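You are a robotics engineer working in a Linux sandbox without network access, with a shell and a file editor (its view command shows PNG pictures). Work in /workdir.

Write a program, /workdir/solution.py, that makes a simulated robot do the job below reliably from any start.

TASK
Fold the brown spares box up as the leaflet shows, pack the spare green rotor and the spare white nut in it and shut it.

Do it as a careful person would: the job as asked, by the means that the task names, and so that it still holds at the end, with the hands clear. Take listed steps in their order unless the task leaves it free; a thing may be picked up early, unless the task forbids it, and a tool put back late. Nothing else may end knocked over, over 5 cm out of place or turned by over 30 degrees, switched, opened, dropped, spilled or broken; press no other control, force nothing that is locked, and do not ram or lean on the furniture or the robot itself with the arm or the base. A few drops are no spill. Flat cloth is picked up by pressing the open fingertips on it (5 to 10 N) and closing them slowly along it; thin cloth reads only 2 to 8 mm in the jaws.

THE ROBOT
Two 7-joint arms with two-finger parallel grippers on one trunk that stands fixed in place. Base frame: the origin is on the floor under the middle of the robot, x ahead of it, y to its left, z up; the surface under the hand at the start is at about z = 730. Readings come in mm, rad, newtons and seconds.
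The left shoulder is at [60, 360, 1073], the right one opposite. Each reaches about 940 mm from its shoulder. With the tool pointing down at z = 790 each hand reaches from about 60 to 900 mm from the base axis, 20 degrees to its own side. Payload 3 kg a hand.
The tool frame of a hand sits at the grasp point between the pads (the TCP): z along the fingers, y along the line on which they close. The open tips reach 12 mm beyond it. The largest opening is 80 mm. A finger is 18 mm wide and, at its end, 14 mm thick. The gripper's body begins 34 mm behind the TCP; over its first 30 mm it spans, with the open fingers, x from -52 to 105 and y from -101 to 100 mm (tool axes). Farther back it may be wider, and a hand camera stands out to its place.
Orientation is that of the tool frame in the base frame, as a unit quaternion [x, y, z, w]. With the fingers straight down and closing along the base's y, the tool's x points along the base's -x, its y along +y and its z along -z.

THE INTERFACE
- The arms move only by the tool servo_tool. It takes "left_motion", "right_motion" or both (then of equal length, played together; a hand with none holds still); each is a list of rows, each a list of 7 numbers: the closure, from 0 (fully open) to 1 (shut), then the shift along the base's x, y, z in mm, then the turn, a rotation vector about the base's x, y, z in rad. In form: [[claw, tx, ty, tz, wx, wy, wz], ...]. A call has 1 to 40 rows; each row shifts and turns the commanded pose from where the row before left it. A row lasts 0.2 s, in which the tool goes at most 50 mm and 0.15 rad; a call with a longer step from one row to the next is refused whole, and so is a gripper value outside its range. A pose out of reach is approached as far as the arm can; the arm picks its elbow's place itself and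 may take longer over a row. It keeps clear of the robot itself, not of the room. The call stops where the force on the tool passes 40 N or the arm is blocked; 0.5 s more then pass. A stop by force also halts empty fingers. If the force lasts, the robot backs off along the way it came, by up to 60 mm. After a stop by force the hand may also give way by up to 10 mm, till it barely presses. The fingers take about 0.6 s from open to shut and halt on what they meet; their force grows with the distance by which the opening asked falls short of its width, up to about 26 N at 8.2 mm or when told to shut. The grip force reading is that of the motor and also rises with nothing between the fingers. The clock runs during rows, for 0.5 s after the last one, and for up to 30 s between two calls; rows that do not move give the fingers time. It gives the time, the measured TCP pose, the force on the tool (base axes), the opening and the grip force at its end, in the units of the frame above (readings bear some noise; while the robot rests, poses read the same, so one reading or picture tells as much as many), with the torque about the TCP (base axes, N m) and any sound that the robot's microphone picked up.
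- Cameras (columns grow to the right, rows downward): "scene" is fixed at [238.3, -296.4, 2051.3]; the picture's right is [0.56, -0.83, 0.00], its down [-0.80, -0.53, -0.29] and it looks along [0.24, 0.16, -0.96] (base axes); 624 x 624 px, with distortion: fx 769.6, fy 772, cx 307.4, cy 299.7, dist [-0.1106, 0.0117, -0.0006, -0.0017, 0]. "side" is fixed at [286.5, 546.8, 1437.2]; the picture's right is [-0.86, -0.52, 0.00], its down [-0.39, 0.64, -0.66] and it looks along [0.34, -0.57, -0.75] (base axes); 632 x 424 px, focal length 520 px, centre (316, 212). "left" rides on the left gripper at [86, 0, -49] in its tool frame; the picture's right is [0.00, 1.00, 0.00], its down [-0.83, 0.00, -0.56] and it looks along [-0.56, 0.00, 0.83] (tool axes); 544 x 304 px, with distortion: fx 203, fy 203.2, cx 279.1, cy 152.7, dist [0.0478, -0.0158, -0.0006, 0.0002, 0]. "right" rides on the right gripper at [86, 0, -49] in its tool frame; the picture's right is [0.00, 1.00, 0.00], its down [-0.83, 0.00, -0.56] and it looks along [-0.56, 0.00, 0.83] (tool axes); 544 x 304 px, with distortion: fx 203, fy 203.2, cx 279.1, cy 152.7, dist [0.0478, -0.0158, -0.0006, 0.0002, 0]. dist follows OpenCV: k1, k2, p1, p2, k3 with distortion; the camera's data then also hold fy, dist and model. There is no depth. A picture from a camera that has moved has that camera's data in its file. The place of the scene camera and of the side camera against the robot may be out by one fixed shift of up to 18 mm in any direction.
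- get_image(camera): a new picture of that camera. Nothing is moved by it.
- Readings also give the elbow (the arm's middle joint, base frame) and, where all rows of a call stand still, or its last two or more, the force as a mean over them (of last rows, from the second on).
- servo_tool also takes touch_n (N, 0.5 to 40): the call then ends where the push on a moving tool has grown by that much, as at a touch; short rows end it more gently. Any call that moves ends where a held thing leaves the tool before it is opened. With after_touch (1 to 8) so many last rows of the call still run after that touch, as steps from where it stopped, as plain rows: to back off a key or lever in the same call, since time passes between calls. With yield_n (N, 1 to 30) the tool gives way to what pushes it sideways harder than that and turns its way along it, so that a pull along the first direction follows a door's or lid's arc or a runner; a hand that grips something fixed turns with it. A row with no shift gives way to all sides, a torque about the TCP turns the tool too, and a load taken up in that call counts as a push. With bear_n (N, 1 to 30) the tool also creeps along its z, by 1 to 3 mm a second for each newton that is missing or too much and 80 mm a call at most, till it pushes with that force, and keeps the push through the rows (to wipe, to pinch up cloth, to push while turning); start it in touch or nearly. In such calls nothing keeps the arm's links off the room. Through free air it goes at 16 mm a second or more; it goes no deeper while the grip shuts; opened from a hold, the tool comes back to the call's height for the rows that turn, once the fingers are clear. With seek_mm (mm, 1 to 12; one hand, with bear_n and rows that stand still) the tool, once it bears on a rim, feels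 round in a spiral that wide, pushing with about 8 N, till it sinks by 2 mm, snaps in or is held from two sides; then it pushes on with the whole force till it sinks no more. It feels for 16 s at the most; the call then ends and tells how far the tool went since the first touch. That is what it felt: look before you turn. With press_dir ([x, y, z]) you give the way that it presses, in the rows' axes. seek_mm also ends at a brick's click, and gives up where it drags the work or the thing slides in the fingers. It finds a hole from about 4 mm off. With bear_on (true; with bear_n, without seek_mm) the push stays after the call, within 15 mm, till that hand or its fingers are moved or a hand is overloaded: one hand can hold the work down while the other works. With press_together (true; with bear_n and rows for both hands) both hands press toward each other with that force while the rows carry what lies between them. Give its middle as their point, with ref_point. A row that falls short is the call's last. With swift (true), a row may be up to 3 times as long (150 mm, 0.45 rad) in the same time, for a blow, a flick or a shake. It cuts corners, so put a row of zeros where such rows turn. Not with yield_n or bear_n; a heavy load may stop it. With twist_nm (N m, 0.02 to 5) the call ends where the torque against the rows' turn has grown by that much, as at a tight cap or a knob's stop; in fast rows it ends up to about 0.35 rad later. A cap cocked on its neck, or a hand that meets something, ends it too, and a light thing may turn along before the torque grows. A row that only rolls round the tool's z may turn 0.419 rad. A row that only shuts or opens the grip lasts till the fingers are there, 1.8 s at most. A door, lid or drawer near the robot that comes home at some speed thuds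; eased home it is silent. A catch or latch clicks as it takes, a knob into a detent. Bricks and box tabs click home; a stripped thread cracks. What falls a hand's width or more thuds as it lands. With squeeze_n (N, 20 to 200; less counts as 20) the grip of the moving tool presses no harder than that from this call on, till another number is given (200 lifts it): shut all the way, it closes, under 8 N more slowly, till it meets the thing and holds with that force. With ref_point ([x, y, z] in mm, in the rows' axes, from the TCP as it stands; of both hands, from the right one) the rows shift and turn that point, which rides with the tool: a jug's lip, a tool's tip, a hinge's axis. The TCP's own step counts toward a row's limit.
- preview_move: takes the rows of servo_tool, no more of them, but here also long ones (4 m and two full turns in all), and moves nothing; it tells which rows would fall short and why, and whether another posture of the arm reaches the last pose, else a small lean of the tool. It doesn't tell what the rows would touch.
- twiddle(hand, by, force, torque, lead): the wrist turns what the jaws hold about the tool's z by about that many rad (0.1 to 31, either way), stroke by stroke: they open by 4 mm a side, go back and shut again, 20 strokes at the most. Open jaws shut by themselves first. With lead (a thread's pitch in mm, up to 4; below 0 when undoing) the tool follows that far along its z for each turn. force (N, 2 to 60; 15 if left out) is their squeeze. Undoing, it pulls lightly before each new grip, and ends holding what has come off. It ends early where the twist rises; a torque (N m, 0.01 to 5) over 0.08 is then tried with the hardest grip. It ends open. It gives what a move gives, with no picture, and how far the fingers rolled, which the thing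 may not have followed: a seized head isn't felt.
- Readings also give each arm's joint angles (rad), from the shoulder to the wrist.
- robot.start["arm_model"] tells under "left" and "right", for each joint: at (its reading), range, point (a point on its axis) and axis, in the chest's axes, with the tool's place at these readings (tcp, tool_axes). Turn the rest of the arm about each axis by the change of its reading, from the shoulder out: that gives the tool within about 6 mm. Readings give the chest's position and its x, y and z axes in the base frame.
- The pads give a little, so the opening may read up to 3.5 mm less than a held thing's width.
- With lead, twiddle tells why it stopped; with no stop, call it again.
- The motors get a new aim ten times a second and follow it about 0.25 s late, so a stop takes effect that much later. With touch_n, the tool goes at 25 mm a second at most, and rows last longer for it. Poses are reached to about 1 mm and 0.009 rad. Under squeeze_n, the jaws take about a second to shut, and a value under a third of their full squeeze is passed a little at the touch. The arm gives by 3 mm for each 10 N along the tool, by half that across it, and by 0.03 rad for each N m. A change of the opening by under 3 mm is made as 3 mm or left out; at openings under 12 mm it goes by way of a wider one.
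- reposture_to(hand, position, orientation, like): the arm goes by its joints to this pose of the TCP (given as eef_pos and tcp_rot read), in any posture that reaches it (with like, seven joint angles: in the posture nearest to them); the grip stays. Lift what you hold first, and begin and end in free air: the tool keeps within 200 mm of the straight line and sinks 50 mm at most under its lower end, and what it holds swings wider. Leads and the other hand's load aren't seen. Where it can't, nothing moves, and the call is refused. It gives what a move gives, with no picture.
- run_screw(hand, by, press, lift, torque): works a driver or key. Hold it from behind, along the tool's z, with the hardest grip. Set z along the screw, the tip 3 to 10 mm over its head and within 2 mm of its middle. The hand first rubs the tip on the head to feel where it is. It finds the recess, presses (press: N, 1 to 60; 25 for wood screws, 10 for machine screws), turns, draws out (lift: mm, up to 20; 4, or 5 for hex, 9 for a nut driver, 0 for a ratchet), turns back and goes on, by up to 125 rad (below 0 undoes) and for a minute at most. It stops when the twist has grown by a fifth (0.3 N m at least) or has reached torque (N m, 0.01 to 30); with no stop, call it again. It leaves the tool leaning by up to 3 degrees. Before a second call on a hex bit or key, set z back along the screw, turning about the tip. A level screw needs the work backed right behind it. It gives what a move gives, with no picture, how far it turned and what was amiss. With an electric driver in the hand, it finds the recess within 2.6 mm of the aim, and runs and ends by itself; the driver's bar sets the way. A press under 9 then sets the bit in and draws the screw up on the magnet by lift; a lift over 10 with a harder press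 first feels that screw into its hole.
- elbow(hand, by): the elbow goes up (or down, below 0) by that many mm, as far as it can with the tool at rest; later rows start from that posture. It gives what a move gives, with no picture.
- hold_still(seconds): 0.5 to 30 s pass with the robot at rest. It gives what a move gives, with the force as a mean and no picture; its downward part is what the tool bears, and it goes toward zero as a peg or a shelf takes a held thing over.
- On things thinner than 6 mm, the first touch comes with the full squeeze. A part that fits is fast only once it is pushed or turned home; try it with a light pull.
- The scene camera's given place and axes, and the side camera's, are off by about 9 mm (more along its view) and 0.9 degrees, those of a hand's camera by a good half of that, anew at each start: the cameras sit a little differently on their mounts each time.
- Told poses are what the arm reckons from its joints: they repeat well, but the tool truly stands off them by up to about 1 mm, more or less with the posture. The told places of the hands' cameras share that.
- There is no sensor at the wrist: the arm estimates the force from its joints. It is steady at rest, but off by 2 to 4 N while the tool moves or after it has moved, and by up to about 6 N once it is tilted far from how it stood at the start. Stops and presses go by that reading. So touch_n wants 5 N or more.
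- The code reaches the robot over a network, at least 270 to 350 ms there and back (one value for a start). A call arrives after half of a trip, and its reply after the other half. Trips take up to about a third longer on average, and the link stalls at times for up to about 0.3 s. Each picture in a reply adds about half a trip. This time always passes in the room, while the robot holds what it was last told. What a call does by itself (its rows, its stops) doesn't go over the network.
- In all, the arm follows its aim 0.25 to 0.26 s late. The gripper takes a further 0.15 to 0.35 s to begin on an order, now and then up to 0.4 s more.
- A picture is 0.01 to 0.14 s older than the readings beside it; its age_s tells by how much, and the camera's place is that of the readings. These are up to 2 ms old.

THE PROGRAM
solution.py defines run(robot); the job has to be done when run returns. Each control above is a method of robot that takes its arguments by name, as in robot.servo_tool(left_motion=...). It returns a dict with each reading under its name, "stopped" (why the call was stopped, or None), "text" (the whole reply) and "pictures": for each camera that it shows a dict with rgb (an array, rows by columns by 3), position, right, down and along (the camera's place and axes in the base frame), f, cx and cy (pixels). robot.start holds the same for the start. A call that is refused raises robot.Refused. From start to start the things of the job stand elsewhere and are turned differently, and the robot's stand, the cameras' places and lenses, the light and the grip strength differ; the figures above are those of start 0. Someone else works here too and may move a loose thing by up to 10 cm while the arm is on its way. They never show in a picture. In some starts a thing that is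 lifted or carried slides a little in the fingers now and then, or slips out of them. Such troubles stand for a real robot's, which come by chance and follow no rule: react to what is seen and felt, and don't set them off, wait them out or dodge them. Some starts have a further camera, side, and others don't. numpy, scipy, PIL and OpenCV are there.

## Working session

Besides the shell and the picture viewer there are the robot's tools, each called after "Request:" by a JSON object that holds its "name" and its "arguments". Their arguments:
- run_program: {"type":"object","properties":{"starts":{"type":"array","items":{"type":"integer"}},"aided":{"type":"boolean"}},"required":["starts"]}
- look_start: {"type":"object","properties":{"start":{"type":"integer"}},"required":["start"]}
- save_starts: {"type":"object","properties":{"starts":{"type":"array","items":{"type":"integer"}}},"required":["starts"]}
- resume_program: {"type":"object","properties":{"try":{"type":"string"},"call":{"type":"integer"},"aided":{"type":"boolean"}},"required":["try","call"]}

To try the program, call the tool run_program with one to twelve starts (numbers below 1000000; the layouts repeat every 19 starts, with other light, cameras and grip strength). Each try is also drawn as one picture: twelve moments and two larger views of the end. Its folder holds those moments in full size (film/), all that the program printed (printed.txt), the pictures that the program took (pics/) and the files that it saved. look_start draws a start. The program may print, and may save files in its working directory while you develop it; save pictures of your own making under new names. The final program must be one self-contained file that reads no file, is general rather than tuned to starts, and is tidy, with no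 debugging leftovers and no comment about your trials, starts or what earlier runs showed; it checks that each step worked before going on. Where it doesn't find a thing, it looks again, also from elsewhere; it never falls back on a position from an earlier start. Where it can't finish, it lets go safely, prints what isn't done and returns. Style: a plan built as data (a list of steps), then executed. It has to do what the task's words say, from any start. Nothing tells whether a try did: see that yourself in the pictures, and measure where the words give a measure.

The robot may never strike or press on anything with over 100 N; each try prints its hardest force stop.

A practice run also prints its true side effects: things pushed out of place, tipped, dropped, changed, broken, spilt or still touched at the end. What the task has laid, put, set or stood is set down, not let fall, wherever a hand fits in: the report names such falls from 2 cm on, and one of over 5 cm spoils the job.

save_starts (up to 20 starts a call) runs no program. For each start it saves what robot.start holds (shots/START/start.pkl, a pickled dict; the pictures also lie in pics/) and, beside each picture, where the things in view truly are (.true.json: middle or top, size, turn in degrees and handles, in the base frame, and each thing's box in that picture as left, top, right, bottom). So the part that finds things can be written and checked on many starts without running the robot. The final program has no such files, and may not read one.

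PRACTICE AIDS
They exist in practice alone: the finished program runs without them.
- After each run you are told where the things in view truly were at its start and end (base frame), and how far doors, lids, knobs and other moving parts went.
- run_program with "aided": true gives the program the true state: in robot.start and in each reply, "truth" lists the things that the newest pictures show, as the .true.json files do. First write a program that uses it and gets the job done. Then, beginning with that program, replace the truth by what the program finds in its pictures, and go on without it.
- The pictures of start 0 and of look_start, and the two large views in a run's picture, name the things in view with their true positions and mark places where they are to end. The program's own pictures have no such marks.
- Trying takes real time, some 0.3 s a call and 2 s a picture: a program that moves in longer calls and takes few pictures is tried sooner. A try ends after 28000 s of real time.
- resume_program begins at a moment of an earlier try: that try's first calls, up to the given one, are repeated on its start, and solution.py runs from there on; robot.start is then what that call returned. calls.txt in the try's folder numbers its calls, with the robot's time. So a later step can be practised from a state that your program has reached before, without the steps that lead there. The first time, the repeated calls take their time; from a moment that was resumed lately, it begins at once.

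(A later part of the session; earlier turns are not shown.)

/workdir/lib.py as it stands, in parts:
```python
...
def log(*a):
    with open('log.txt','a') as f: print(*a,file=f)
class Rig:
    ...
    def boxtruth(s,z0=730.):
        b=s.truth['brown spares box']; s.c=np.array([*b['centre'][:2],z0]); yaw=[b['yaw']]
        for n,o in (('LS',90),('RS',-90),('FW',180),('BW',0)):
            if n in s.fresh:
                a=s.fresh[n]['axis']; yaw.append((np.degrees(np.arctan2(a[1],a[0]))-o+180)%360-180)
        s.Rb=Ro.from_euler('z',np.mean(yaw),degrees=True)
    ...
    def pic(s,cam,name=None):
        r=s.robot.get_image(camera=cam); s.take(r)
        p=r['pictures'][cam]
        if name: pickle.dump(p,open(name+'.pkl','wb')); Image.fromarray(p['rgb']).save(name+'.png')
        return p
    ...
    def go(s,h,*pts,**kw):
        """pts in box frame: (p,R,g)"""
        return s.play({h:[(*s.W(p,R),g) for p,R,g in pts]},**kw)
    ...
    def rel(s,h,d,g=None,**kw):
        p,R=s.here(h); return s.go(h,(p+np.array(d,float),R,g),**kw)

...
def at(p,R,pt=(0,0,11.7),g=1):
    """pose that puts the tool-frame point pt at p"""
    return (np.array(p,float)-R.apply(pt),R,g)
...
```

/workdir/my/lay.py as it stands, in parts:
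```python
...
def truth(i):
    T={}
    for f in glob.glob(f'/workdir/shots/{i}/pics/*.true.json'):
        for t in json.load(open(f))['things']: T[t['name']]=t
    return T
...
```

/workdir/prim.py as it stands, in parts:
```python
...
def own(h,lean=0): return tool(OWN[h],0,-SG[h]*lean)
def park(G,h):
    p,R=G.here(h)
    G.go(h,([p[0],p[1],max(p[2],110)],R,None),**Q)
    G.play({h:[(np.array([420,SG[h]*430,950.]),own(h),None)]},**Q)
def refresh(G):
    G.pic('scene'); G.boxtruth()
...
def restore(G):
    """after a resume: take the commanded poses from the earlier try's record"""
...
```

Request:
{"name": "resume_program", "arguments": {"try": "062_start0", "call": 210, "aided": true}}

```text
start 0: the program ran to its end; ended at 466 s after 23 calls; force stops 0; side effects: none; picture: runs/066_start0/film.png
truly, at the start (base frame, mm): brown spares box middle [541.0, -29.0, 731.0], turned -7.0 degrees; spare green rotor middle [562.0, -396.0, 746.0], turned -139.0 degrees; brown spares box inside top [541.0, -27.0, 733.0], turned -7.0 degrees; spare white nut middle [550.0, -301.0, 743.0], turned -169.0 degrees; brown spares box right side middle [661.0, -43.0, 731.0], turned to 0.0 degrees (shut 90.0, open 0.0); brown spares box right back ear middle [674.0, 69.0, 731.0], turned to 0.0 degrees (shut 90.0, open 0.0); brown spares box back wall middle [554.0, 83.0, 731.0], turned to -0.0 degrees (shut 90.0, open 0.0); brown spares box right front ear middle [647.0, -157.0, 731.0], turned to -0.0 degrees (shut 90.0, open 0.0); brown spares box front wall middle [528.0, -142.0, 731.0], turned to -0.0 degrees (shut 90.0, open 0.0); brown spares box wall top middle [525.0, -169.0, 731.0], turned to -0.0 degrees (shut 90.0, open 0.0); brown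 spares box left side middle [421.0, -15.0, 731.0], turned to 0.0 degrees (shut 90.0, open 0.0); brown spares box right lid wing middle [677.0, 181.0, 731.0], turned to 0.0 degrees (shut 90.0, open 0.0); spares box leaflet middle [903.0, -4.0, 863.0], turned -87.0 degrees; brown spares box lid middle [567.0, 191.0, 731.0], turned to 0.0 degrees (shut 90.0, open 0.0); brown spares box inner wall middle [521.0, -196.0, 731.0], turned to 0.0 degrees (shut 90.0, open 0.0); brown spares box left back ear middle [435.0, 97.0, 731.0], turned to 0.0 degrees (shut 90.0, open 0.0)
truly, at the end (base frame, mm): brown spares box middle [472.0, 6.0, 731.0], turned -5.0 degrees; spare green rotor middle [562.0, -396.0, 746.0], turned -139.0 degrees; brown spares box inside top [472.0, 8.0, 733.0], turned -5.0 degrees; spare white nut middle [550.0, -301.0, 743.0], turned -169.0 degrees; brown spares box wall top middle [464.0, -80.0, 780.0], turned to 90.4 degrees (shut 90.0, open 0.0); brown spares box lid middle [473.0, 13.0, 782.0], turned to 91.3 degrees (shut 90.0, open 0.0); brown spares box lid flap middle [465.0, -71.0, 764.0], turned to 88.1 degrees (shut 90.0, open 0.0); brown spares box front wall middle [464.0, -83.0, 756.0], turned to 89.4 degrees (shut 90.0, open 0.0); brown spares box right lid wing middle [564.0, 1.0, 763.0], turned to 90.7 degrees (shut 90.0, open 0.0); brown spares box right side middle [568.0, -3.0, 756.0], turned to 89.4 degrees (shut 90.0, open 0.0); brown spares box right back ear middle [550.0, 85.0, 756.0], turned to 89.7 degrees (shut 90.0, open 0.0); brown spares box back wall middle [481.0, 96.0, 756.0], turned to 87.3 degrees (shut 90.0, open 0.0); brown spares box left lid wing middle [383.0, 18.0, 763.0], turned to 97.1 degrees (shut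 90.0, open 0.0); brown spares box left side middle [376.0, 15.0, 756.0], turned to 89.4 degrees (shut 90.0, open 0.0); brown spares box left back ear middle [411.0, 98.0, 756.0], turned to 89.4 degrees (shut 90.0, open 0.0); grey tray middle [562.0, -362.0, 735.0], turned -169.0 degrees
truly, parts that move: brown spares box right side turns from 90 (shut) to 0 (open) degrees: 0 at the start, 0 to 89.4 on the way, 89.4 at the end; brown spares box right back ear turns from 90 (shut) to 0 (open) degrees: 0 at the start, 0 to 90.5 on the way, 89.7 at the end; brown spares box back wall turns from 90 (shut) to 0 (open) degrees: -0 at the start, -0 to 90.5 on the way, 87.3 at the end; brown spares box right front ear turns from 90 (shut) to 0 (open) degrees: -0 at the start, -0 to -0 on the way, -0 at the end; brown spares box front wall turns from 90 (shut) to 0 (open) degrees: -0 at the start, -0 to 89.4 on the way, 89.4 at the end; brown spares box wall top turns from 90 (shut) to 0 (open) degrees: -0 at the start, -0 to 90.4 on the way, 90.4 at the end; brown spares box left side turns from 90 (shut) to 0 (open) degrees: 0 at the start, 0 to 89.4 on the way, 89.4 at the end; brown spares box right lid wing turns from 90 (shut) to 0 (open) degrees: 0 at the start, 0 to 90.8 on the way, 90.7 at the end
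```

```bash
cd /workdir; my/L
```

```text
/workdir/runs/066_start0
[429] hold  R -24,-83,65 e 3,1,9 F 1,1,18 | LS=89 RS=89 LB=91 RB=90 FW=89 WT=90 BW=21 LID=14 LW=97 RW=91 FL=72 box=-2,-2,2 y-2 
[435] behind  L 29,281,90 e -1,0,-1 F -3,-1,1 |  box=0,0,2 y-2 
[441] up  L 29,33,166 e -1,0,0 F -1,-1,1 | BW=86 LID=38 box=0,0,2 y-2 
[444] holder off  R -25,-138,74 e 0,0,1 F 1,0,-3 |  box=-1,-3,1 y-2  elbow-440
[446] 45  L 30,16,144 e 0,0,0 F -2,0,2 | BW=90 LID=43 box=-1,-5,1 y-3  elbow-439
[447] 55  L 30,1,129 e 0,0,0 F -2,-1,2 | LID=53 box=-2,-5,1 y-3  elbow-439
[448] 65  L 30,-10,111 e 0,0,-1 F -2,-1,3 | LID=63 box=-1,-7,1 y-3  elbow-439
[450] 72  L 29,-16,97 e -1,0,-1 F -2,-3,2 | LID=70 box=-1,-7,1 y-3  elbow-439
[452] tuck  R -25,-85,70 e 0,0,0 F 1,0,-6 | LID=69 FL=114 box=0,-7,1 y-4  R:body-LID0 R:body-FL0
[454] 80  L 30,-20,85 e 0,1,1 F -2,0,2 R -25,-90,71 e 0,0,0 F -1,-1,-3 | LID=78 FL=118 box=0,-7,1 y-5  R:fing-LID-1 R:fing-FL-0
[456] away  R -25,-128,97 e 0,0,0 F -1,-1,-3 | LID=79 FL=96 box=0,-6,1 y-5  elbow-444
[457] 84  L 30,-21,76 e 0,1,-1 F -2,-2,2 | LID=84 FL=94 box=0,-6,1 y-5  elbow-445
[458] 87  L 30,-22,70 e 0,0,-1 F -1,-1,1 | LID=87 FL=92 box=0,-7,1 y-5  elbow-445
[460] 90  L 30,-22,64 e 0,0,-1 F -2,-2,2 | LID=91 FL=90 box=0,-7,1 y-5  elbow-445
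[461] 92  L 30,-22,62 e 0,1,0 F -2,0,3 | LID=92 FL=88 box=0,-7,1 y-5  elbow-445
[462] up  L 30,-22,70 e 0,0,-1 F 0,0,1 | LB=89 BW=87 box=0,-7,1 y-5  elbow-445
[463] up  L 30,-23,85 e 0,0,-1 F -1,-1,0 |  box=0,-7,1 y-5  elbow-445
[465] up  L 30,-21,115 e 0,1,-1 F -3,-2,1 |  box=0,-7,1 y-5  elbow-445
 box=0,-7,1 y-5
```

```bash
cd /workdir; cp solution.py my/close_v2.py; tail -2 runs/066_start0/calls.txt; cat > solution.py <<'E'
import sys; sys.path.insert(0,'/workdir')
from prim import *
def run(robot):
    G=Rig(robot); restore(G); refresh(G)
    park(G,'right'); G.rel('left',[0,150,120])
    for i in range(3):
        r=robot.hold_still(seconds=30); G.pic('scene'); log({k:G.truth[k]['now'] for k in ('BW','LID','FL','FW','WT','IW')})
    G.pic('side','s1'); G.pic('scene','s2')
    G.go('left',at([0,-20,110],own('left',10)),**Q); G.boxtruth()
    for z in (53,50,48,46,44):
        G.go('left',at([0,-68,z+10],own('left',10)),at([0,-68,z],own('left',10)),step=5,tag=str(z))
    G.rel('left',[0,0,100]);log({k:G.truth[k]['now'] for k in ('BW','LID','FL','FW','WT','IW')})
E
```

```text
232 465.1 s servo_tool
233 465.4 s get_image
```

Request:
{"name": "resume_program", "arguments": {"try": "066_start0", "call": 233, "aided": true}}

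```text
start 0: the program crashed; ended at 503 s after 6 calls; force stops 0; side effects: none; picture: runs/067_start0/film.png
truly, at the start (base frame, mm): brown spares box middle [541.0, -29.0, 731.0], turned -7.0 degrees; spare green rotor middle [562.0, -396.0, 746.0], turned -139.0 degrees; brown spares box inside top [541.0, -27.0, 733.0], turned -7.0 degrees; spare white nut middle [550.0, -301.0, 743.0], turned -169.0 degrees; brown spares box right side middle [661.0, -43.0, 731.0], turned to 0.0 degrees (shut 90.0, open 0.0); brown spares box right back ear middle [674.0, 69.0, 731.0], turned to 0.0 degrees (shut 90.0, open 0.0); brown spares box back wall middle [554.0, 83.0, 731.0], turned to -0.0 degrees (shut 90.0, open 0.0); brown spares box right front ear middle [647.0, -157.0, 731.0], turned to -0.0 degrees (shut 90.0, open 0.0); brown spares box front wall middle [528.0, -142.0, 731.0], turned to -0.0 degrees (shut 90.0, open 0.0); brown spares box wall top middle [525.0, -169.0, 731.0], turned to -0.0 degrees (shut 90.0, open 0.0); brown spares box left side middle [421.0, -15.0, 731.0], turned to 0.0 degrees (shut 90.0, open 0.0); brown spares box right lid wing middle [677.0, 181.0, 731.0], turned to 0.0 degrees (shut 90.0, open 0.0); spares box leaflet middle [903.0, -4.0, 863.0], turned -87.0 degrees; brown spares box lid middle [567.0, 191.0, 731.0], turned to 0.0 degrees (shut 90.0, open 0.0); brown spares box inner wall middle [521.0, -196.0, 731.0], turned to 0.0 degrees (shut 90.0, open 0.0); brown spares box left back ear middle [435.0, 97.0, 731.0], turned to 0.0 degrees (shut 90.0, open 0.0)
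truly, at the end (base frame, mm): brown spares box middle [472.0, 6.0, 731.0], turned -5.0 degrees; spare green rotor middle [562.0, -396.0, 746.0], turned -139.0 degrees; brown spares box inside top [472.0, 8.0, 733.0], turned -5.0 degrees; spare white nut middle [550.0, -301.0, 743.0], turned -169.0 degrees; brown spares box wall top middle [464.0, -80.0, 780.0], turned to 90.4 degrees (shut 90.0, open 0.0); brown spares box front wall middle [464.0, -83.0, 756.0], turned to 89.4 degrees (shut 90.0, open 0.0); brown spares box lid flap middle [465.0, -71.0, 764.0], turned to 88.1 degrees (shut 90.0, open 0.0); brown spares box back wall middle [481.0, 96.0, 756.0], turned to 87.3 degrees (shut 90.0, open 0.0); brown spares box right back ear middle [550.0, 85.0, 756.0], turned to 89.7 degrees (shut 90.0, open 0.0); brown spares box lid middle [473.0, 13.0, 782.0], turned to 91.3 degrees (shut 90.0, open 0.0); brown spares box left back ear middle [411.0, 98.0, 756.0], turned to 89.4 degrees (shut 90.0, open 0.0); grey tray middle [562.0, -362.0, 735.0], turned -169.0 degrees; brown spares box right lid wing middle [564.0, 1.0, 763.0], turned to 90.7 degrees (shut 90.0, open 0.0); brown spares box right side middle [568.0, -3.0, 756.0], turned to 89.4 degrees (shut 90.0, open 0.0); brown spares box left lid wing middle [383.0, 18.0, 763.0], turned to 97.1 degrees (shut 90.0, open 0.0); brown spares box left side middle [376.0, 15.0, 756.0], turned to 89.4 degrees (shut 90.0, open 0.0)
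truly, parts that move: brown spares box right side turns from 90 (shut) to 0 (open) degrees: 0 at the start, 0 to 89.4 on the way, 89.4 at the end; brown spares box right back ear turns from 90 (shut) to 0 (open) degrees: 0 at the start, 0 to 90.5 on the way, 89.7 at the end; brown spares box back wall turns from 90 (shut) to 0 (open) degrees: -0 at the start, -0 to 90.5 on the way, 87.3 at the end; brown spares box right front ear turns from 90 (shut) to 0 (open) degrees: -0 at the start, -0 to -0 on the way, -0 at the end; brown spares box front wall turns from 90 (shut) to 0 (open) degrees: -0 at the start, -0 to 89.4 on the way, 89.4 at the end; brown spares box wall top turns from 90 (shut) to 0 (open) degrees: -0 at the start, -0 to 90.4 on the way, 90.4 at the end; brown spares box left side turns from 90 (shut) to 0 (open) degrees: 0 at the start, 0 to 89.4 on the way, 89.4 at the end; brown spares box right lid wing turns from 90 (shut) to 0 (open) degrees: 0 at the start, 0 to 90.8 on the way, 90.7 at the end
Traceback (most recent call last):
  File "solution.py", line 7, in run
    r=robot.hold_still(seconds=30); G.pic('scene'); log({k:G.truth[k]['now'] for k in ('BW','LID','FL','FW','WT','IW')})
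                                                           ~~~~~~~^^^
KeyError: 'IW'
```

```bash
cd /workdir; C=400 my/L;  python3 - <<'E'
from PIL import Image
import glob
fs=sorted(glob.glob('/workdir/runs/067_start0/s[0-9].png'))
W=Image.new('RGB',(1270,624))
for f,p in zip(fs,[(0,0),(640,0)]): W.paste(Image.open(f),p)
W.save('/workdir/my/v.png')
E
```

```text
/workdir/runs/067_start0
[470]   R -19,-234,150 e -6,205,-70 F 0,0,-3 the right forearm leant on something, up to 87 N stopped in row 5 (right hand): the arm was blocked; the commanded pose is now the measured one | LS=89 RS=89 LB=89 RB=90 FW=89 WT=90 BW=87 LID=91 LW=97 RW=91 FL=88 box=0,0,1 y-5  elbow-489
[472]   L 30,135,235 e 0,0,-1 F -1,-1,-1 |  box=0,0,1 y-5  elbow-489
```

View /workdir/my/v.png

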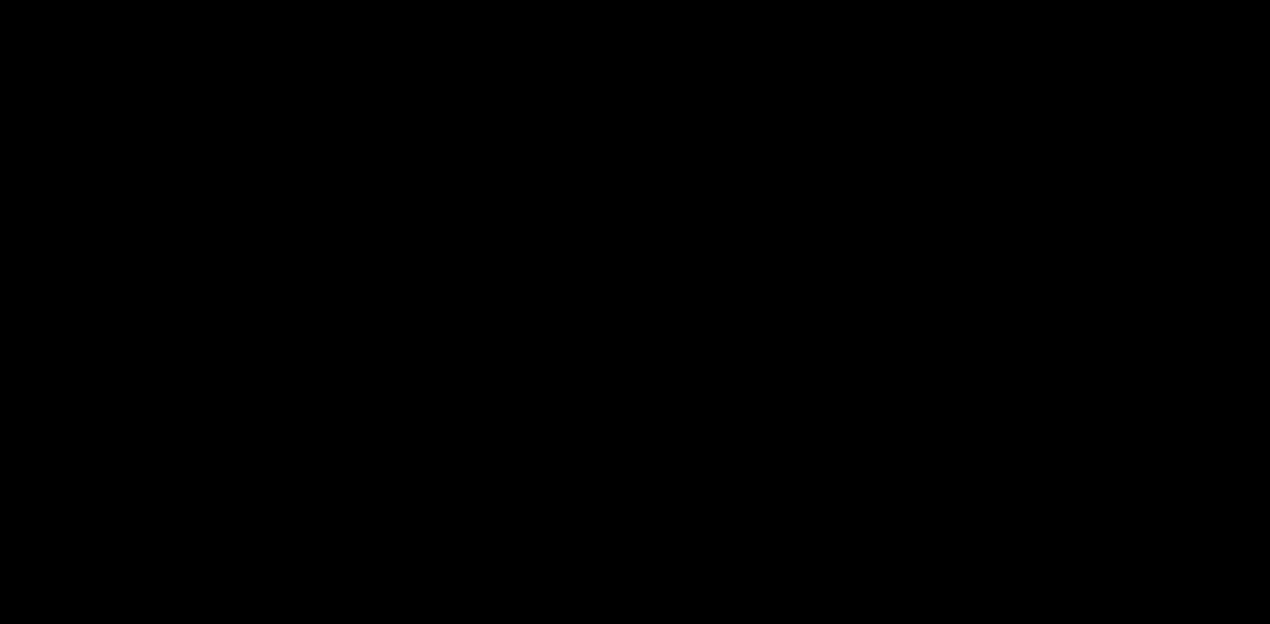

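```bash
cd /workdir; cat > solution.py <<'E'
import sys; sys.path.insert(0,'/workdir')
from prim import *
def run(robot):
    G=Rig(robot); restore(G); refresh(G)
    def show(): log({k:G.truth[k]['now'] for k in ('BW','LID','FL','FW','WT','IW') if k in G.truth})
    def el(by):
        r=robot.elbow(hand='right',by=by); G.r=r; log('elbow',r['right_elbow'],r['right_joint angles'],r['right_eef_pos'],r['text'][-300:])
    log(G.r['right_elbow'],G.r['right_joint angles'])
    el(100)
    G.go('right',at([-25,-140,130],own('right'))); log(G.r['right_elbow'],G.r['right_joint angles'])
    el(100)
    for v in (-180,-230,-280,-330):
        G.go('right',at([-25,v,160],own('right'))); log(G.r['right_elbow'],G.r['right_joint angles'])
    G.rel('left',[0,150,120])
    G.pic('side','s1'); G.pic('scene','s2')
    G.go('left',at([0,-20,110],own('left',10)),**Q); G.boxtruth()
    for z in (52,49,47,45,43):
        G.go('left',at([0,-66,z+10],own('left',10)),at([0,-66,z],own('left',10)),step=5,tag=str(z))
    G.rel('left',[0,0,100]);show()
E
```

```text
(no output)
```

Request:
{"name": "resume_program", "arguments": {"try": "066_start0", "call": 233, "aided": true}}

```text
start 0: the program ran to its end; ended at 495 s after 18 calls; force stops 0; side effects: none; picture: runs/068_start0/film.png
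truly, at the start (base frame, mm): brown spares box middle [541.0, -29.0, 731.0], turned -7.0 degrees; spare green rotor middle [562.0, -396.0, 746.0], turned -139.0 degrees; brown spares box inside top [541.0, -27.0, 733.0], turned -7.0 degrees; spare white nut middle [550.0, -301.0, 743.0], turned -169.0 degrees; brown spares box right side middle [661.0, -43.0, 731.0], turned to 0.0 degrees (shut 90.0, open 0.0); brown spares box right back ear middle [674.0, 69.0, 731.0], turned to 0.0 degrees (shut 90.0, open 0.0); brown spares box back wall middle [554.0, 83.0, 731.0], turned to -0.0 degrees (shut 90.0, open 0.0); brown spares box right front ear middle [647.0, -157.0, 731.0], turned to -0.0 degrees (shut 90.0, open 0.0); brown spares box front wall middle [528.0, -142.0, 731.0], turned to -0.0 degrees (shut 90.0, open 0.0); brown spares box wall top middle [525.0, -169.0, 731.0], turned to -0.0 degrees (shut 90.0, open 0.0); brown spares box left side middle [421.0, -15.0, 731.0], turned to 0.0 degrees (shut 90.0, open 0.0); brown spares box right lid wing middle [677.0, 181.0, 731.0], turned to 0.0 degrees (shut 90.0, open 0.0); spares box leaflet middle [903.0, -4.0, 863.0], turned -87.0 degrees; brown spares box lid middle [567.0, 191.0, 731.0], turned to 0.0 degrees (shut 90.0, open 0.0); brown spares box inner wall middle [521.0, -196.0, 731.0], turned to 0.0 degrees (shut 90.0, open 0.0); brown spares box left back ear middle [435.0, 97.0, 731.0], turned to 0.0 degrees (shut 90.0, open 0.0)
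truly, at the end (base frame, mm): brown spares box middle [472.0, 5.0, 732.0], turned -6.0 degrees; spare green rotor middle [562.0, -396.0, 746.0], turned -139.0 degrees; spare white nut middle [550.0, -301.0, 743.0], turned -169.0 degrees; brown spares box wall top middle [464.0, -80.0, 780.0], turned to 90.4 degrees (shut 90.0, open 0.0); brown spares box lid middle [472.0, 13.0, 777.0], turned to 94.2 degrees (shut 90.0, open 0.0); brown spares box lid flap middle [464.0, -72.0, 755.0], turned to 85.5 degrees (shut 90.0, open 0.0); brown spares box front wall middle [463.0, -83.0, 756.0], turned to 89.4 degrees (shut 90.0, open 0.0); brown spares box left lid wing middle [383.0, 18.0, 758.0], turned to 97.1 degrees (shut 90.0, open 0.0); brown spares box right lid wing middle [564.0, 1.0, 758.0], turned to 90.7 degrees (shut 90.0, open 0.0); brown spares box right side middle [568.0, -4.0, 756.0], turned to 89.6 degrees (shut 90.0, open 0.0); brown spares box left side middle [376.0, 15.0, 756.0], turned to 89.6 degrees (shut 90.0, open 0.0); brown spares box back wall middle [480.0, 95.0, 756.0], turned to 87.5 degrees (shut 90.0, open 0.0); grey tray middle [562.0, -362.0, 735.0], turned -169.0 degrees; spares box leaflet middle [903.0, -4.0, 863.0], turned -87.0 degrees
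truly, parts that move: brown spares box right side turns from 90 (shut) to 0 (open) degrees: 0 at the start, 0 to 89.6 on the way, 89.6 at the end; brown spares box right back ear turns from 90 (shut) to 0 (open) degrees: 0 at the start, 0 to 0 on the way, 0 at the end; brown spares box back wall turns from 90 (shut) to 0 (open) degrees: -0 at the start, -0 to 88 on the way, 87.5 at the end; brown spares box right front ear turns from 90 (shut) to 0 (open) degrees: -0 at the start, -0 to -0 on the way, -0 at the end; brown spares box front wall turns from 90 (shut) to 0 (open) degrees: -0 at the start, -0 to 89.4 on the way, 89.4 at the end; brown spares box wall top turns from 90 (shut) to 0 (open) degrees: -0 at the start, -0 to 90.4 on the way, 90.4 at the end; brown spares box left side turns from 90 (shut) to 0 (open) degrees: 0 at the start, 0 to 89.6 on the way, 89.6 at the end; brown spares box right lid wing turns from 90 (shut) to 0 (open) degrees: 0 at the start, 0 to 90.7 on the way, 90.7 at the end
```

```bash
cd /workdir; C=400 my/L;  python3 - <<'E'
from PIL import Image
import glob
fs=sorted(glob.glob('/workdir/runs/068_start0/s[0-9].png'))
W=Image.new('RGB',(1270,624))
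for f,p in zip(fs,[(0,0),(640,0)]): W.paste(Image.open(f),p)
W.save('/workdir/my/v.png')
E
```

```text
/workdir/runs/068_start0
[262.8, -445.1, 1313.9] [-0.712, 0.572, 0.99, 2.634, -0.565, 0.082, -0.794]
elbow [244.9, -390.9, 1340.2] [-0.552, 0.442, 1.021, 2.651, 0.368, 0.063, -1.504] [442.6, -113.8, 827.3] _finger_force: 21.0
right_joint angles: [-0.552, 0.442, 1.021, 2.651, 0.368, 0.063, -1.504]
right_elbow: [244.9, -390.9, 1340.2]
right hand out of reach, approached as far as the arm can: row 1
chest position: [-0.1, 0.1, 1073.0]
chest axes: [[1.0, 0.0, 0.0], [0.0, 1.0, -0.0001], [0.0, 0.0001, 1.0]]
[470]   R -25,-140,142 e 0,0,0 F -1,0,-3 | LS=89 RS=89 FW=89 WT=90 BW=87 LID=91 LW=97 RW=91 FL=88 box=0,0,1 y-5  knob/l624
[156.0, -319.9, 1383.0] [-0.07, 0.08, 0.602, 2.599, -0.105, 0.483, -0.857]
elbow [156.0, -320.1, 1381.9] [-0.07, 0.08, 0.604, 2.599, -0.101, 0.482, -0.86] [434.8, -130.9, 871.9] .0
right_finger_force: 20.3
right_joint angles: [-0.07, 0.08, 0.604, 2.599, -0.101, 0.482, -0.86]
right_elbow: [156.0, -320.1, 1381.9]
right hand out of reach, approached as far as the arm can: row 1
chest position: [-0.1, -0.0, 1073.0]
chest axes: [[1.0, 0.0, 0.0], [0.0, 1.0, 0.0], [0.0, 0.0, 1.0]]
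[472]   R -25,-180,172 e 0,0,0 F -1,1,-2 |  box=0,0,1 y-5 
[104.9, -319.2, 1393.8] [-0.098, -0.089, 0.585, 2.669, 0.096, 0.553, -1.08]
[473]   R -25,-230,172 e 0,0,0 F -1,0,-2 |  box=0,0,1 y-5 
[86.9, -323.1, 1395.8] [-0.117, -0.155, 0.508, 2.744, 0.148, 0.543, -1.223]
[475]   R -25,-279,172 e 0,1,0 F -1,1,-3 |  box=0,0,1 y-5 
[72.8, -328.0, 1398.0] [-0.145, -0.209, 0.421, 2.803, 0.166, 0.539, -1.356]
[476]   R -25,-329,172 e 0,1,0 F -2,2,-3 |  box=0,0,1 y-5 
[64.8, -333.9, 1397.9] [-0.187, -0.241, 0.332, 2.843, 0.154, 0.536, -1.478]
[478]   L 30,136,236 e -1,-1,1 F -2,-1,1 |  box=0,0,1 y-5 
[487] 52  L 0,-64,65 e 0,0,1 F -1,0,0 |  box=0,0,1 y-5 
[488] 49  L 0,-65,62 e 0,-1,1 F -1,-1,-1 | LID=93 FL=87 box=0,0,1 y-5 
[490] 47  L 0,-65,60 e 0,-1,2 F -2,0,2 |  box=0,-1,1 y-5 
[492] 45  L -1,-65,58 e -1,-1,2 F -1,-2,2 | LID=94 FL=86 box=0,-1,1 y-5 
[493] 43  L 0,-65,58 e 0,-1,4 F -3,1,6 |  box=0,-1,1 y-5 
[495]   L -1,-65,156 e -1,-1,1 F -3,-2,0 |  box=0,-1,2 y-6 
{'BW': 87.5, 'LID': 94.2, 'FL': 85.5, 'FW': 89.4, 'WT': 90.4}
```

View /workdir/my/v.png

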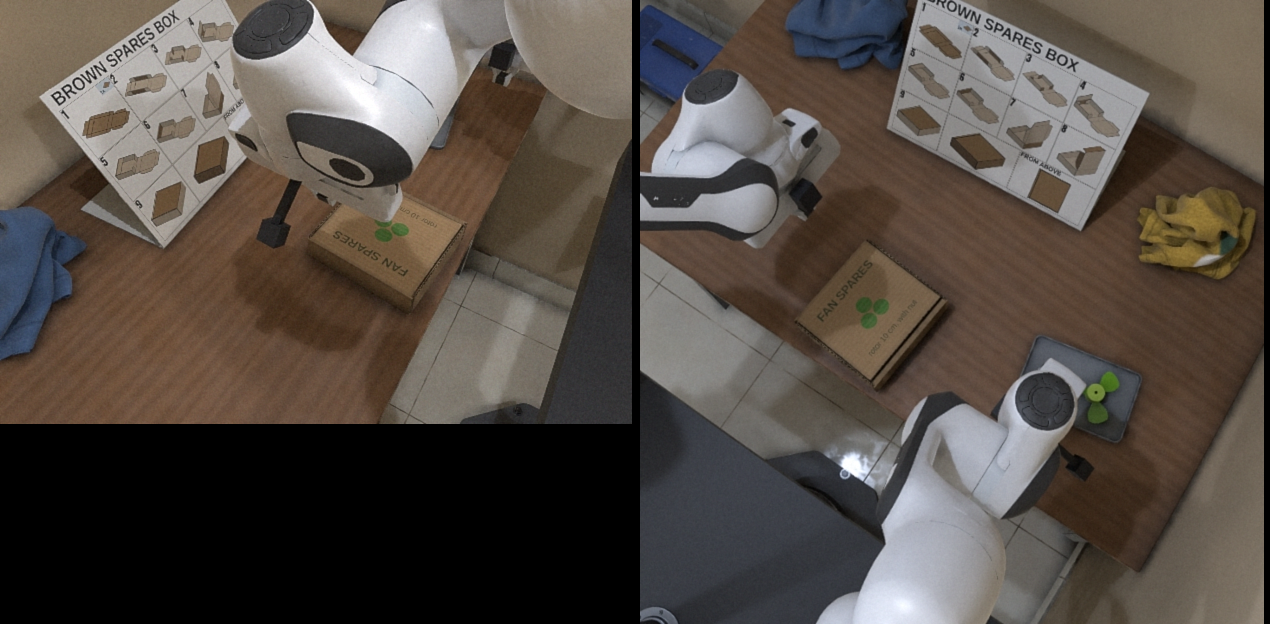

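```bash
cd /workdir; for r in 030_start0 042_start12 043_start0 048_start0 052_start0 053_start0 055_start0; do echo "## $r"; tail -n +3 runs/$r/solution.py; done; cat card.py; cat my/L
```

```text
## 030_start0
def run(robot):
    G=Rig(robot); G.boxtruth()
    park(G,'left'); refresh(G)
    drag(G,475,20); drag(G,475,20)
    G.go('right',at([120,-200,120],own('right')),**Q)
    hold(G,'left',-62,30,tool(0,10,0),depth=11,z=4.5); G.boxtruth()
    R=own('right')
    if not heel(G,'right',(96.5,-40),(1,0),48.5,R,'RS'): return
    sweep(G,'right',(96.5,-40),(1,0),48.5,R,'RS',(152,))
    G.rel('left',[0,0,70],**Q); G.go('left',at([-170,120,100],own('left')),**Q); G.boxtruth()
    G.go('right',at([70,-40,90],tool(180,0,0)),**Q)
    hold(G,'right',70,-30,tool(180,0,0),depth=12,z=3); G.boxtruth()
    R=own('left')
    if not heel(G,'left',(-96.5,45),(-1,0),48.5,R,'LS'): return
    sweep(G,'left',(-96.5,45),(-1,0),48.5,R,'LS',(152,))
    G.rel('right',[0,0,80],**Q); G.go('right',at([100,-150,100],own('right')),tag='sides done'); G.boxtruth()
    G.go('left',at([0,135,90],tool()),**Q)
    hold(G,'left',0,135,tool(),depth=11); G.boxtruth()
    ear(G,'right',1,-1,'RF'); G.boxtruth()
    ear(G,'right',-1,-1,'LF')
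    G.rel('left',[0,0,80],tag='front ears done')
## 042_start12
def run(robot):
    G=Rig(robot); G.boxtruth()
    park(G,'left'); refresh(G); x,y=G.c[0]-50,G.c[1]+40
    drag(G,x,y); drag(G,x,y)
    G.go('right',at([120,-200,120],own('right')),**Q)
    hold(G,'left',-62,30,tool(0,10,0),depth=11,z=4.5); G.boxtruth()
    R=own('right')
    heel(G,'right',(96.5,-40),(1,0),48.5,R)
    sweep(G,'right',(96.5,-40),(1,0),48.5,R,'RS',(60,90,120,152,))
    G.rel('left',[0,0,90],**Q); G.go('left',at([0,165,90],tool()),**Q)
    hold(G,'left',0,165,tool(),depth=11); G.boxtruth()
    ear(G,'right',1,-1,'RF',zt=13)
## 043_start0
def run(robot):
    G=Rig(robot); refresh(G)
    G.go('left',at([0,110,120],tool()),**Q)
    hold(G,'left',-17,120,tool(),depth=12); G.boxtruth()
    ear2(G,'right',-1,-1,'LF')
    ear2(G,'right',1,-1,'RF')
    R=tool(180); h='right'; U=50
    G.go(h,at([0,-200,100],own(h)),at([U,-200,100],R),**Q)
    edge,z=heel(G,h,(U,-89),(0,-1),105,R,path=[(-5.5,0),(-5.5,6),(-5.5,13),(-6.5,26),(-12,42),(-19,54)])
    ys=ysign(R,[0,1,0]); W=44
    def P(v,z,w=W,lean=0): return at([U,v,z],tool(180,0,lean),(0,ys*(w/2+14),11.7),1-w/80)
    def N(v,z,w,lean=0): return at([U,v,z],tool(180,0,lean),(0,ys*w/2,11.7),1-w/80)
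    def E(fw,wt,iw,low=5,pre=2,lean=0):
        if fw+wt+iw<90: c=chain(fw,wt,iw,49.5)-[0,low]
        else: c=chain(fw,wt,iw,49.5-low)
        return P(*(c+pre*np.array([cosd(fw),-sind(fw)])),lean=lean)
    G.go(h,P(-200,3),P(-200,3),P(-200,3),P(-200,3),P(-189,2),P(-188,10),P(-186,20),step=6,tag='a0')
    G.go(h,E(15,12,10),E(21,19,14),E(28,32,14),step=10,tag='a')
    G.go(h,E(35,44,14),E(48,46,14),step=10,tag='b0')
    G.go(h,E(60,46,14),step=10,tag='b')
    G.go(h,E(72,46,14),step=10,tag='c0')
    G.go(h,E(80,46,14),step=10,tag='c')
    G.go(h,E(80,58,14),step=6,tag='d')
    G.go(h,E(80,70,14),step=6,tag='e')
    G.go(h,E(80,84,14),step=6,tag='f')
    G.go(h,N(-55,44,W),step=4,tag='g')
    G.go(h,N(-55,37,W),step=4,tag='h')
    G.go(h,N(-56,30,38),step=3,tag='i')
    G.go(h,N(-62,22,30),step=3,tag='j')
    G.go(h,N(-70,16,22),step=3,tag='k')
## 048_start0
def run(robot):
    G=Rig(robot); restore(G); refresh(G)
    R=tool(180); h='right'; U=50
    ys=ysign(R,[0,1,0]); W=44
    def N(v,z,w=W,lean=0): return at([U,v,z],tool(180,0,lean),(0,ys*w/2,11.7),1-w/80)
    G.go(h,N(-55,48),step=4,tag='48')
    G.go(h,N(-55,50.5),step=4,tag='50.5')
    G.go(h,*[N(-55,50.5)]*10,step=4,tag='wait')
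    G.go(h,N(-47,50.5),step=4,tag='fwd')
    for k in range(3):
        G.go(h,N(-59,50.5),step=4,tag='back')
        G.go(h,N(-47,50.5),step=4,tag='fwd')
    G.go(h,N(-52,47,40),step=4,tag='47')
    G.go(h,N(-54,42,37),step=4,tag='42')
    G.go(h,N(-57,36,34),step=4,tag='36')
    if abs(G.r['right_force'][2])>20: return
    G.go(h,N(-62,28,29),step=3,tag='h')
    G.go(h,N(-70,22,21),step=3,tag='i')
    G.go(h,N(-74,11,17),step=3,tag='j')
    G.go(h,*[at([U,-85,11],R)]*5,squeeze_n=200,tag='pinch')
    G.go(h,*[at([U,-85,11],R,g=0.7)]*5,at([U,-85,90],R,g=0.7),tag='free')
## 052_start0
def run(robot):
    G=Rig(robot); restore(G); refresh(G); G.both=True
    R=tool(180); h='right'; U=50
    ys=ysign(R,[0,1,0]); W=44
    def N(v,z,w=W,lean=0): return at([U,v,z],tool(180,0,lean),(0,ys*w/2,11.7),1-w/80)
    G.go(h,N(-45,50.5,48),N(-43,50.5,52),N(-41,50.5,56),N(-38,50.5,60),step=3,tag='slide')
    G.go(h,N(-40,50,60),N(-41,43,60),N(-43,36,57),step=4,tag='20')
    G.go(h,N(-46,29,50),N(-50,22,42),step=4,tag='40')
    G.go(h,N(-53,15,39),N(-56,10,36),step=3,tag='55')
    G.go(h,N(-61,5.5,30),step=3,tag='65')
    G.go(h,N(-68,6,22),step=3,tag='75')
    G.go(h,N(-75,7.5,13),step=3,tag='85')
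    G.go(h,*[at([U,-85.5,8],R)]*5,squeeze_n=200,tag='pinch')
    if G.r['right_gripper_width']>12:
        G.go(h,at([U,-85.5,10],R),step=2,tag='up')
        G.go(h,at([U,-89,10],R),step=2,tag='push')
        G.go(h,at([U,-85.5,9],tool(180,0,5)),step=2,turn=0.03,tag='roll')
        G.go(h,at([U,-85.5,8],R),step=2,turn=0.03,tag='roll')
    G.go(h,at([U,-85.5,5],R),step=2,tag='seat')
    G.go(h,*[at([U,-85,8],R,g=0.7)]*5,at([U,-85,90],R,g=0.7),tag='free')
## 053_start0
def run(robot):
    G=Rig(robot); restore(G); refresh(G); G.w=300
    R=tool(180); h='right'; U=50
    G.go(h,*[at([U,-84,70],R)]*4,at([U,-84,57],R),tag='above')
    for z in (52,50,48,46,44,42,40):
        r=G.go(h,at([U,-84,z],R),step=2,tag=f'{z}')
        log({k:v for k,v in r.items() if 'sound' in k})
    G.go(h,at([U,-84,90],R),tag='free')
    log(G.r['text'])
    park(G,'right'); park(G,'left'); G.pic('scene','a'); log(G.angles())
## 055_start0
def run(robot):
    G=Rig(robot); restore(G); refresh(G)
    G.go('right',at([0,-100,130],own('right')),**Q)
    hold(G,'right',0,-92,own('right',10),depth=7,z=51)
    ear2(G,'left',-1,1,'LB',end=-64)
    ear2(G,'left',1,1,'RB',end=-64)
    lift(G,'left'); G.go('left',at([0,330,100],own('left')),**Q)
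    lift(G,'right',130); G.go('right',at([0,180,120],own('right',18)),**Q)
    hold(G,'right',0,180,own('right',18),g=0.4,depth=12,pt=(9,0,11.7)); G.boxtruth()
    flip(G,'left',(92,266),(1,0),41,own('left'),'RW',[120,172],dig=4,R2=own('left',12))
    G.go('left',at([60,330,100],own('left',12)),at([-60,330,100],own('left',12)),**Q)
    flip(G,'left',(-92,266),(-1,0),41,own('left'),'LW',[120,172],dig=4,R2=own('left',12))
    G.go('left',at([0,360,100],own('left')),**Q)
    flip(G,'left',(0,305.6),(0,1),40.4,own('left'),'FL',[100,145],R2=own('left',12))
    lift(G,'right')
import numpy as np
from kin import rodr
ZH=1.5
def mir(P): return [(-u,v) for u,v in P]
_side=[(96.5,-86),(145,-86),(145,86),(96.5,86)]
_fe=[(99.5,-86),(99.5,-146.5),(132,-146.5),(143,-127),(143,-86)]
_be=[(99.5,86),(143,86),(143,141.5),(99.5,141.5)]
_wing=[(92,143),(108,151),(124,168),(133,188),(133,283),(92,298)]
# name: parent, hinge point, outward direction, outline
PANELS={'base':(None,(0,0),(1,0),[(-96.5,-89),(96.5,-89),(96.5,89),(-96.5,89)]),
 'RS':('base',(96.5,0),(1,0),_side),'LS':('base',(-96.5,0),(-1,0),mir(_side)),
 'RF':('RS',(120,-86),(0,-1),_fe),'LF':('LS',(-120,-86),(0,-1),mir(_fe)),
 'RB':('RS',(120,86),(0,1),_be),'LB':('LS',(-120,86),(0,1),mir(_be)),
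 'FW':('base',(0,-89),(0,-1),[(-97.5,-89),(-97.5,-137),(97.5,-137),(97.5,-89)]),
 'WT':('FW',(0,-137),(0,-1),[(-96,-137),(-96,-144),(96,-144),(96,-137)]),
 'IW':('WT',(0,-144),(0,-1),[(-94,-144),(-94,-191),(94,-191),(94,-144)]),
 'BW':('base',(0,89),(0,1),[(-97,89),(97,89),(97,137),(-97,137)]),
 'LID':('BW',(0,137),(0,1),[(-92,137),(92,137),(92,305.6),(-92,305.6)]),
 'RW':('LID',(92,220),(1,0),_wing),'LW':('LID',(-92,220),(-1,0),mir(_wing)),
 'FL':('LID',(0,305.6),(0,1),[(-88,305.6),(88,305.6),(76,346),(-76,346)])}
def frames(ang):
    T={}
    for n,(par,H,o,_) in PANELS.items():
        if par is None: T[n]=(np.eye(3),np.zeros(3)); continue
        R0,t0=T[par]; H=np.array([*H,ZH]); R=rodr(np.array([o[1],-o[0],0.]),np.radians(ang.get(n,0)))
        T[n]=(R0@R,t0+R0@(H-R@H))
    return T
def _fill(P,d=5):
    import cv2
    P=np.array(P,float); out=[]
    for a,b in zip(P,np.roll(P,-1,0)): out+=list(np.linspace(a,b,int(np.linalg.norm(b-a)/2.5)+2))
    lo,hi=P.min(0),P.max(0)
    out+=[(u,v) for u in np.arange(lo[0],hi[0],d) for v in np.arange(lo[1],hi[1],d) if cv2.pointPolygonTest(P.astype('f4'),(u,v),False)>0]
    return np.c_[np.array(out),np.full(len(out),ZH)]
PTS={n:_fill(p[3]) for n,p in PANELS.items()}
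def cloud(ang):
    T=frames(ang); return {n:PTS[n]@T[n][0].T+T[n][1] for n in PANELS}
def clearance(ang,p,R,w,lim=3):
    from kin import hand_boxes,sdf
    B=hand_boxes(w); names=['tip','tip','fing','fing','body','body','cube','cam','wrist']; out={}
    for n,P in cloud(ang).items():
        Q=(P-p)@R; Q=Q[np.abs(Q).max(1)<170]
        if not len(Q): continue
        for b,k in zip(B,names):
            if k=='tip' and n=='base': continue
            d=sdf(Q,[b]).min()-1.5
            if d<lim: out[k+'-'+n]=min(d,out.get(k+'-'+n,9))
    return out
#!/bin/bash
d=$(ls -d /workdir/runs/* | tail -${N:-1} | head -1); echo $d; cut -c1-${C:-220} $d/log.txt | tail -${1:-200}
```

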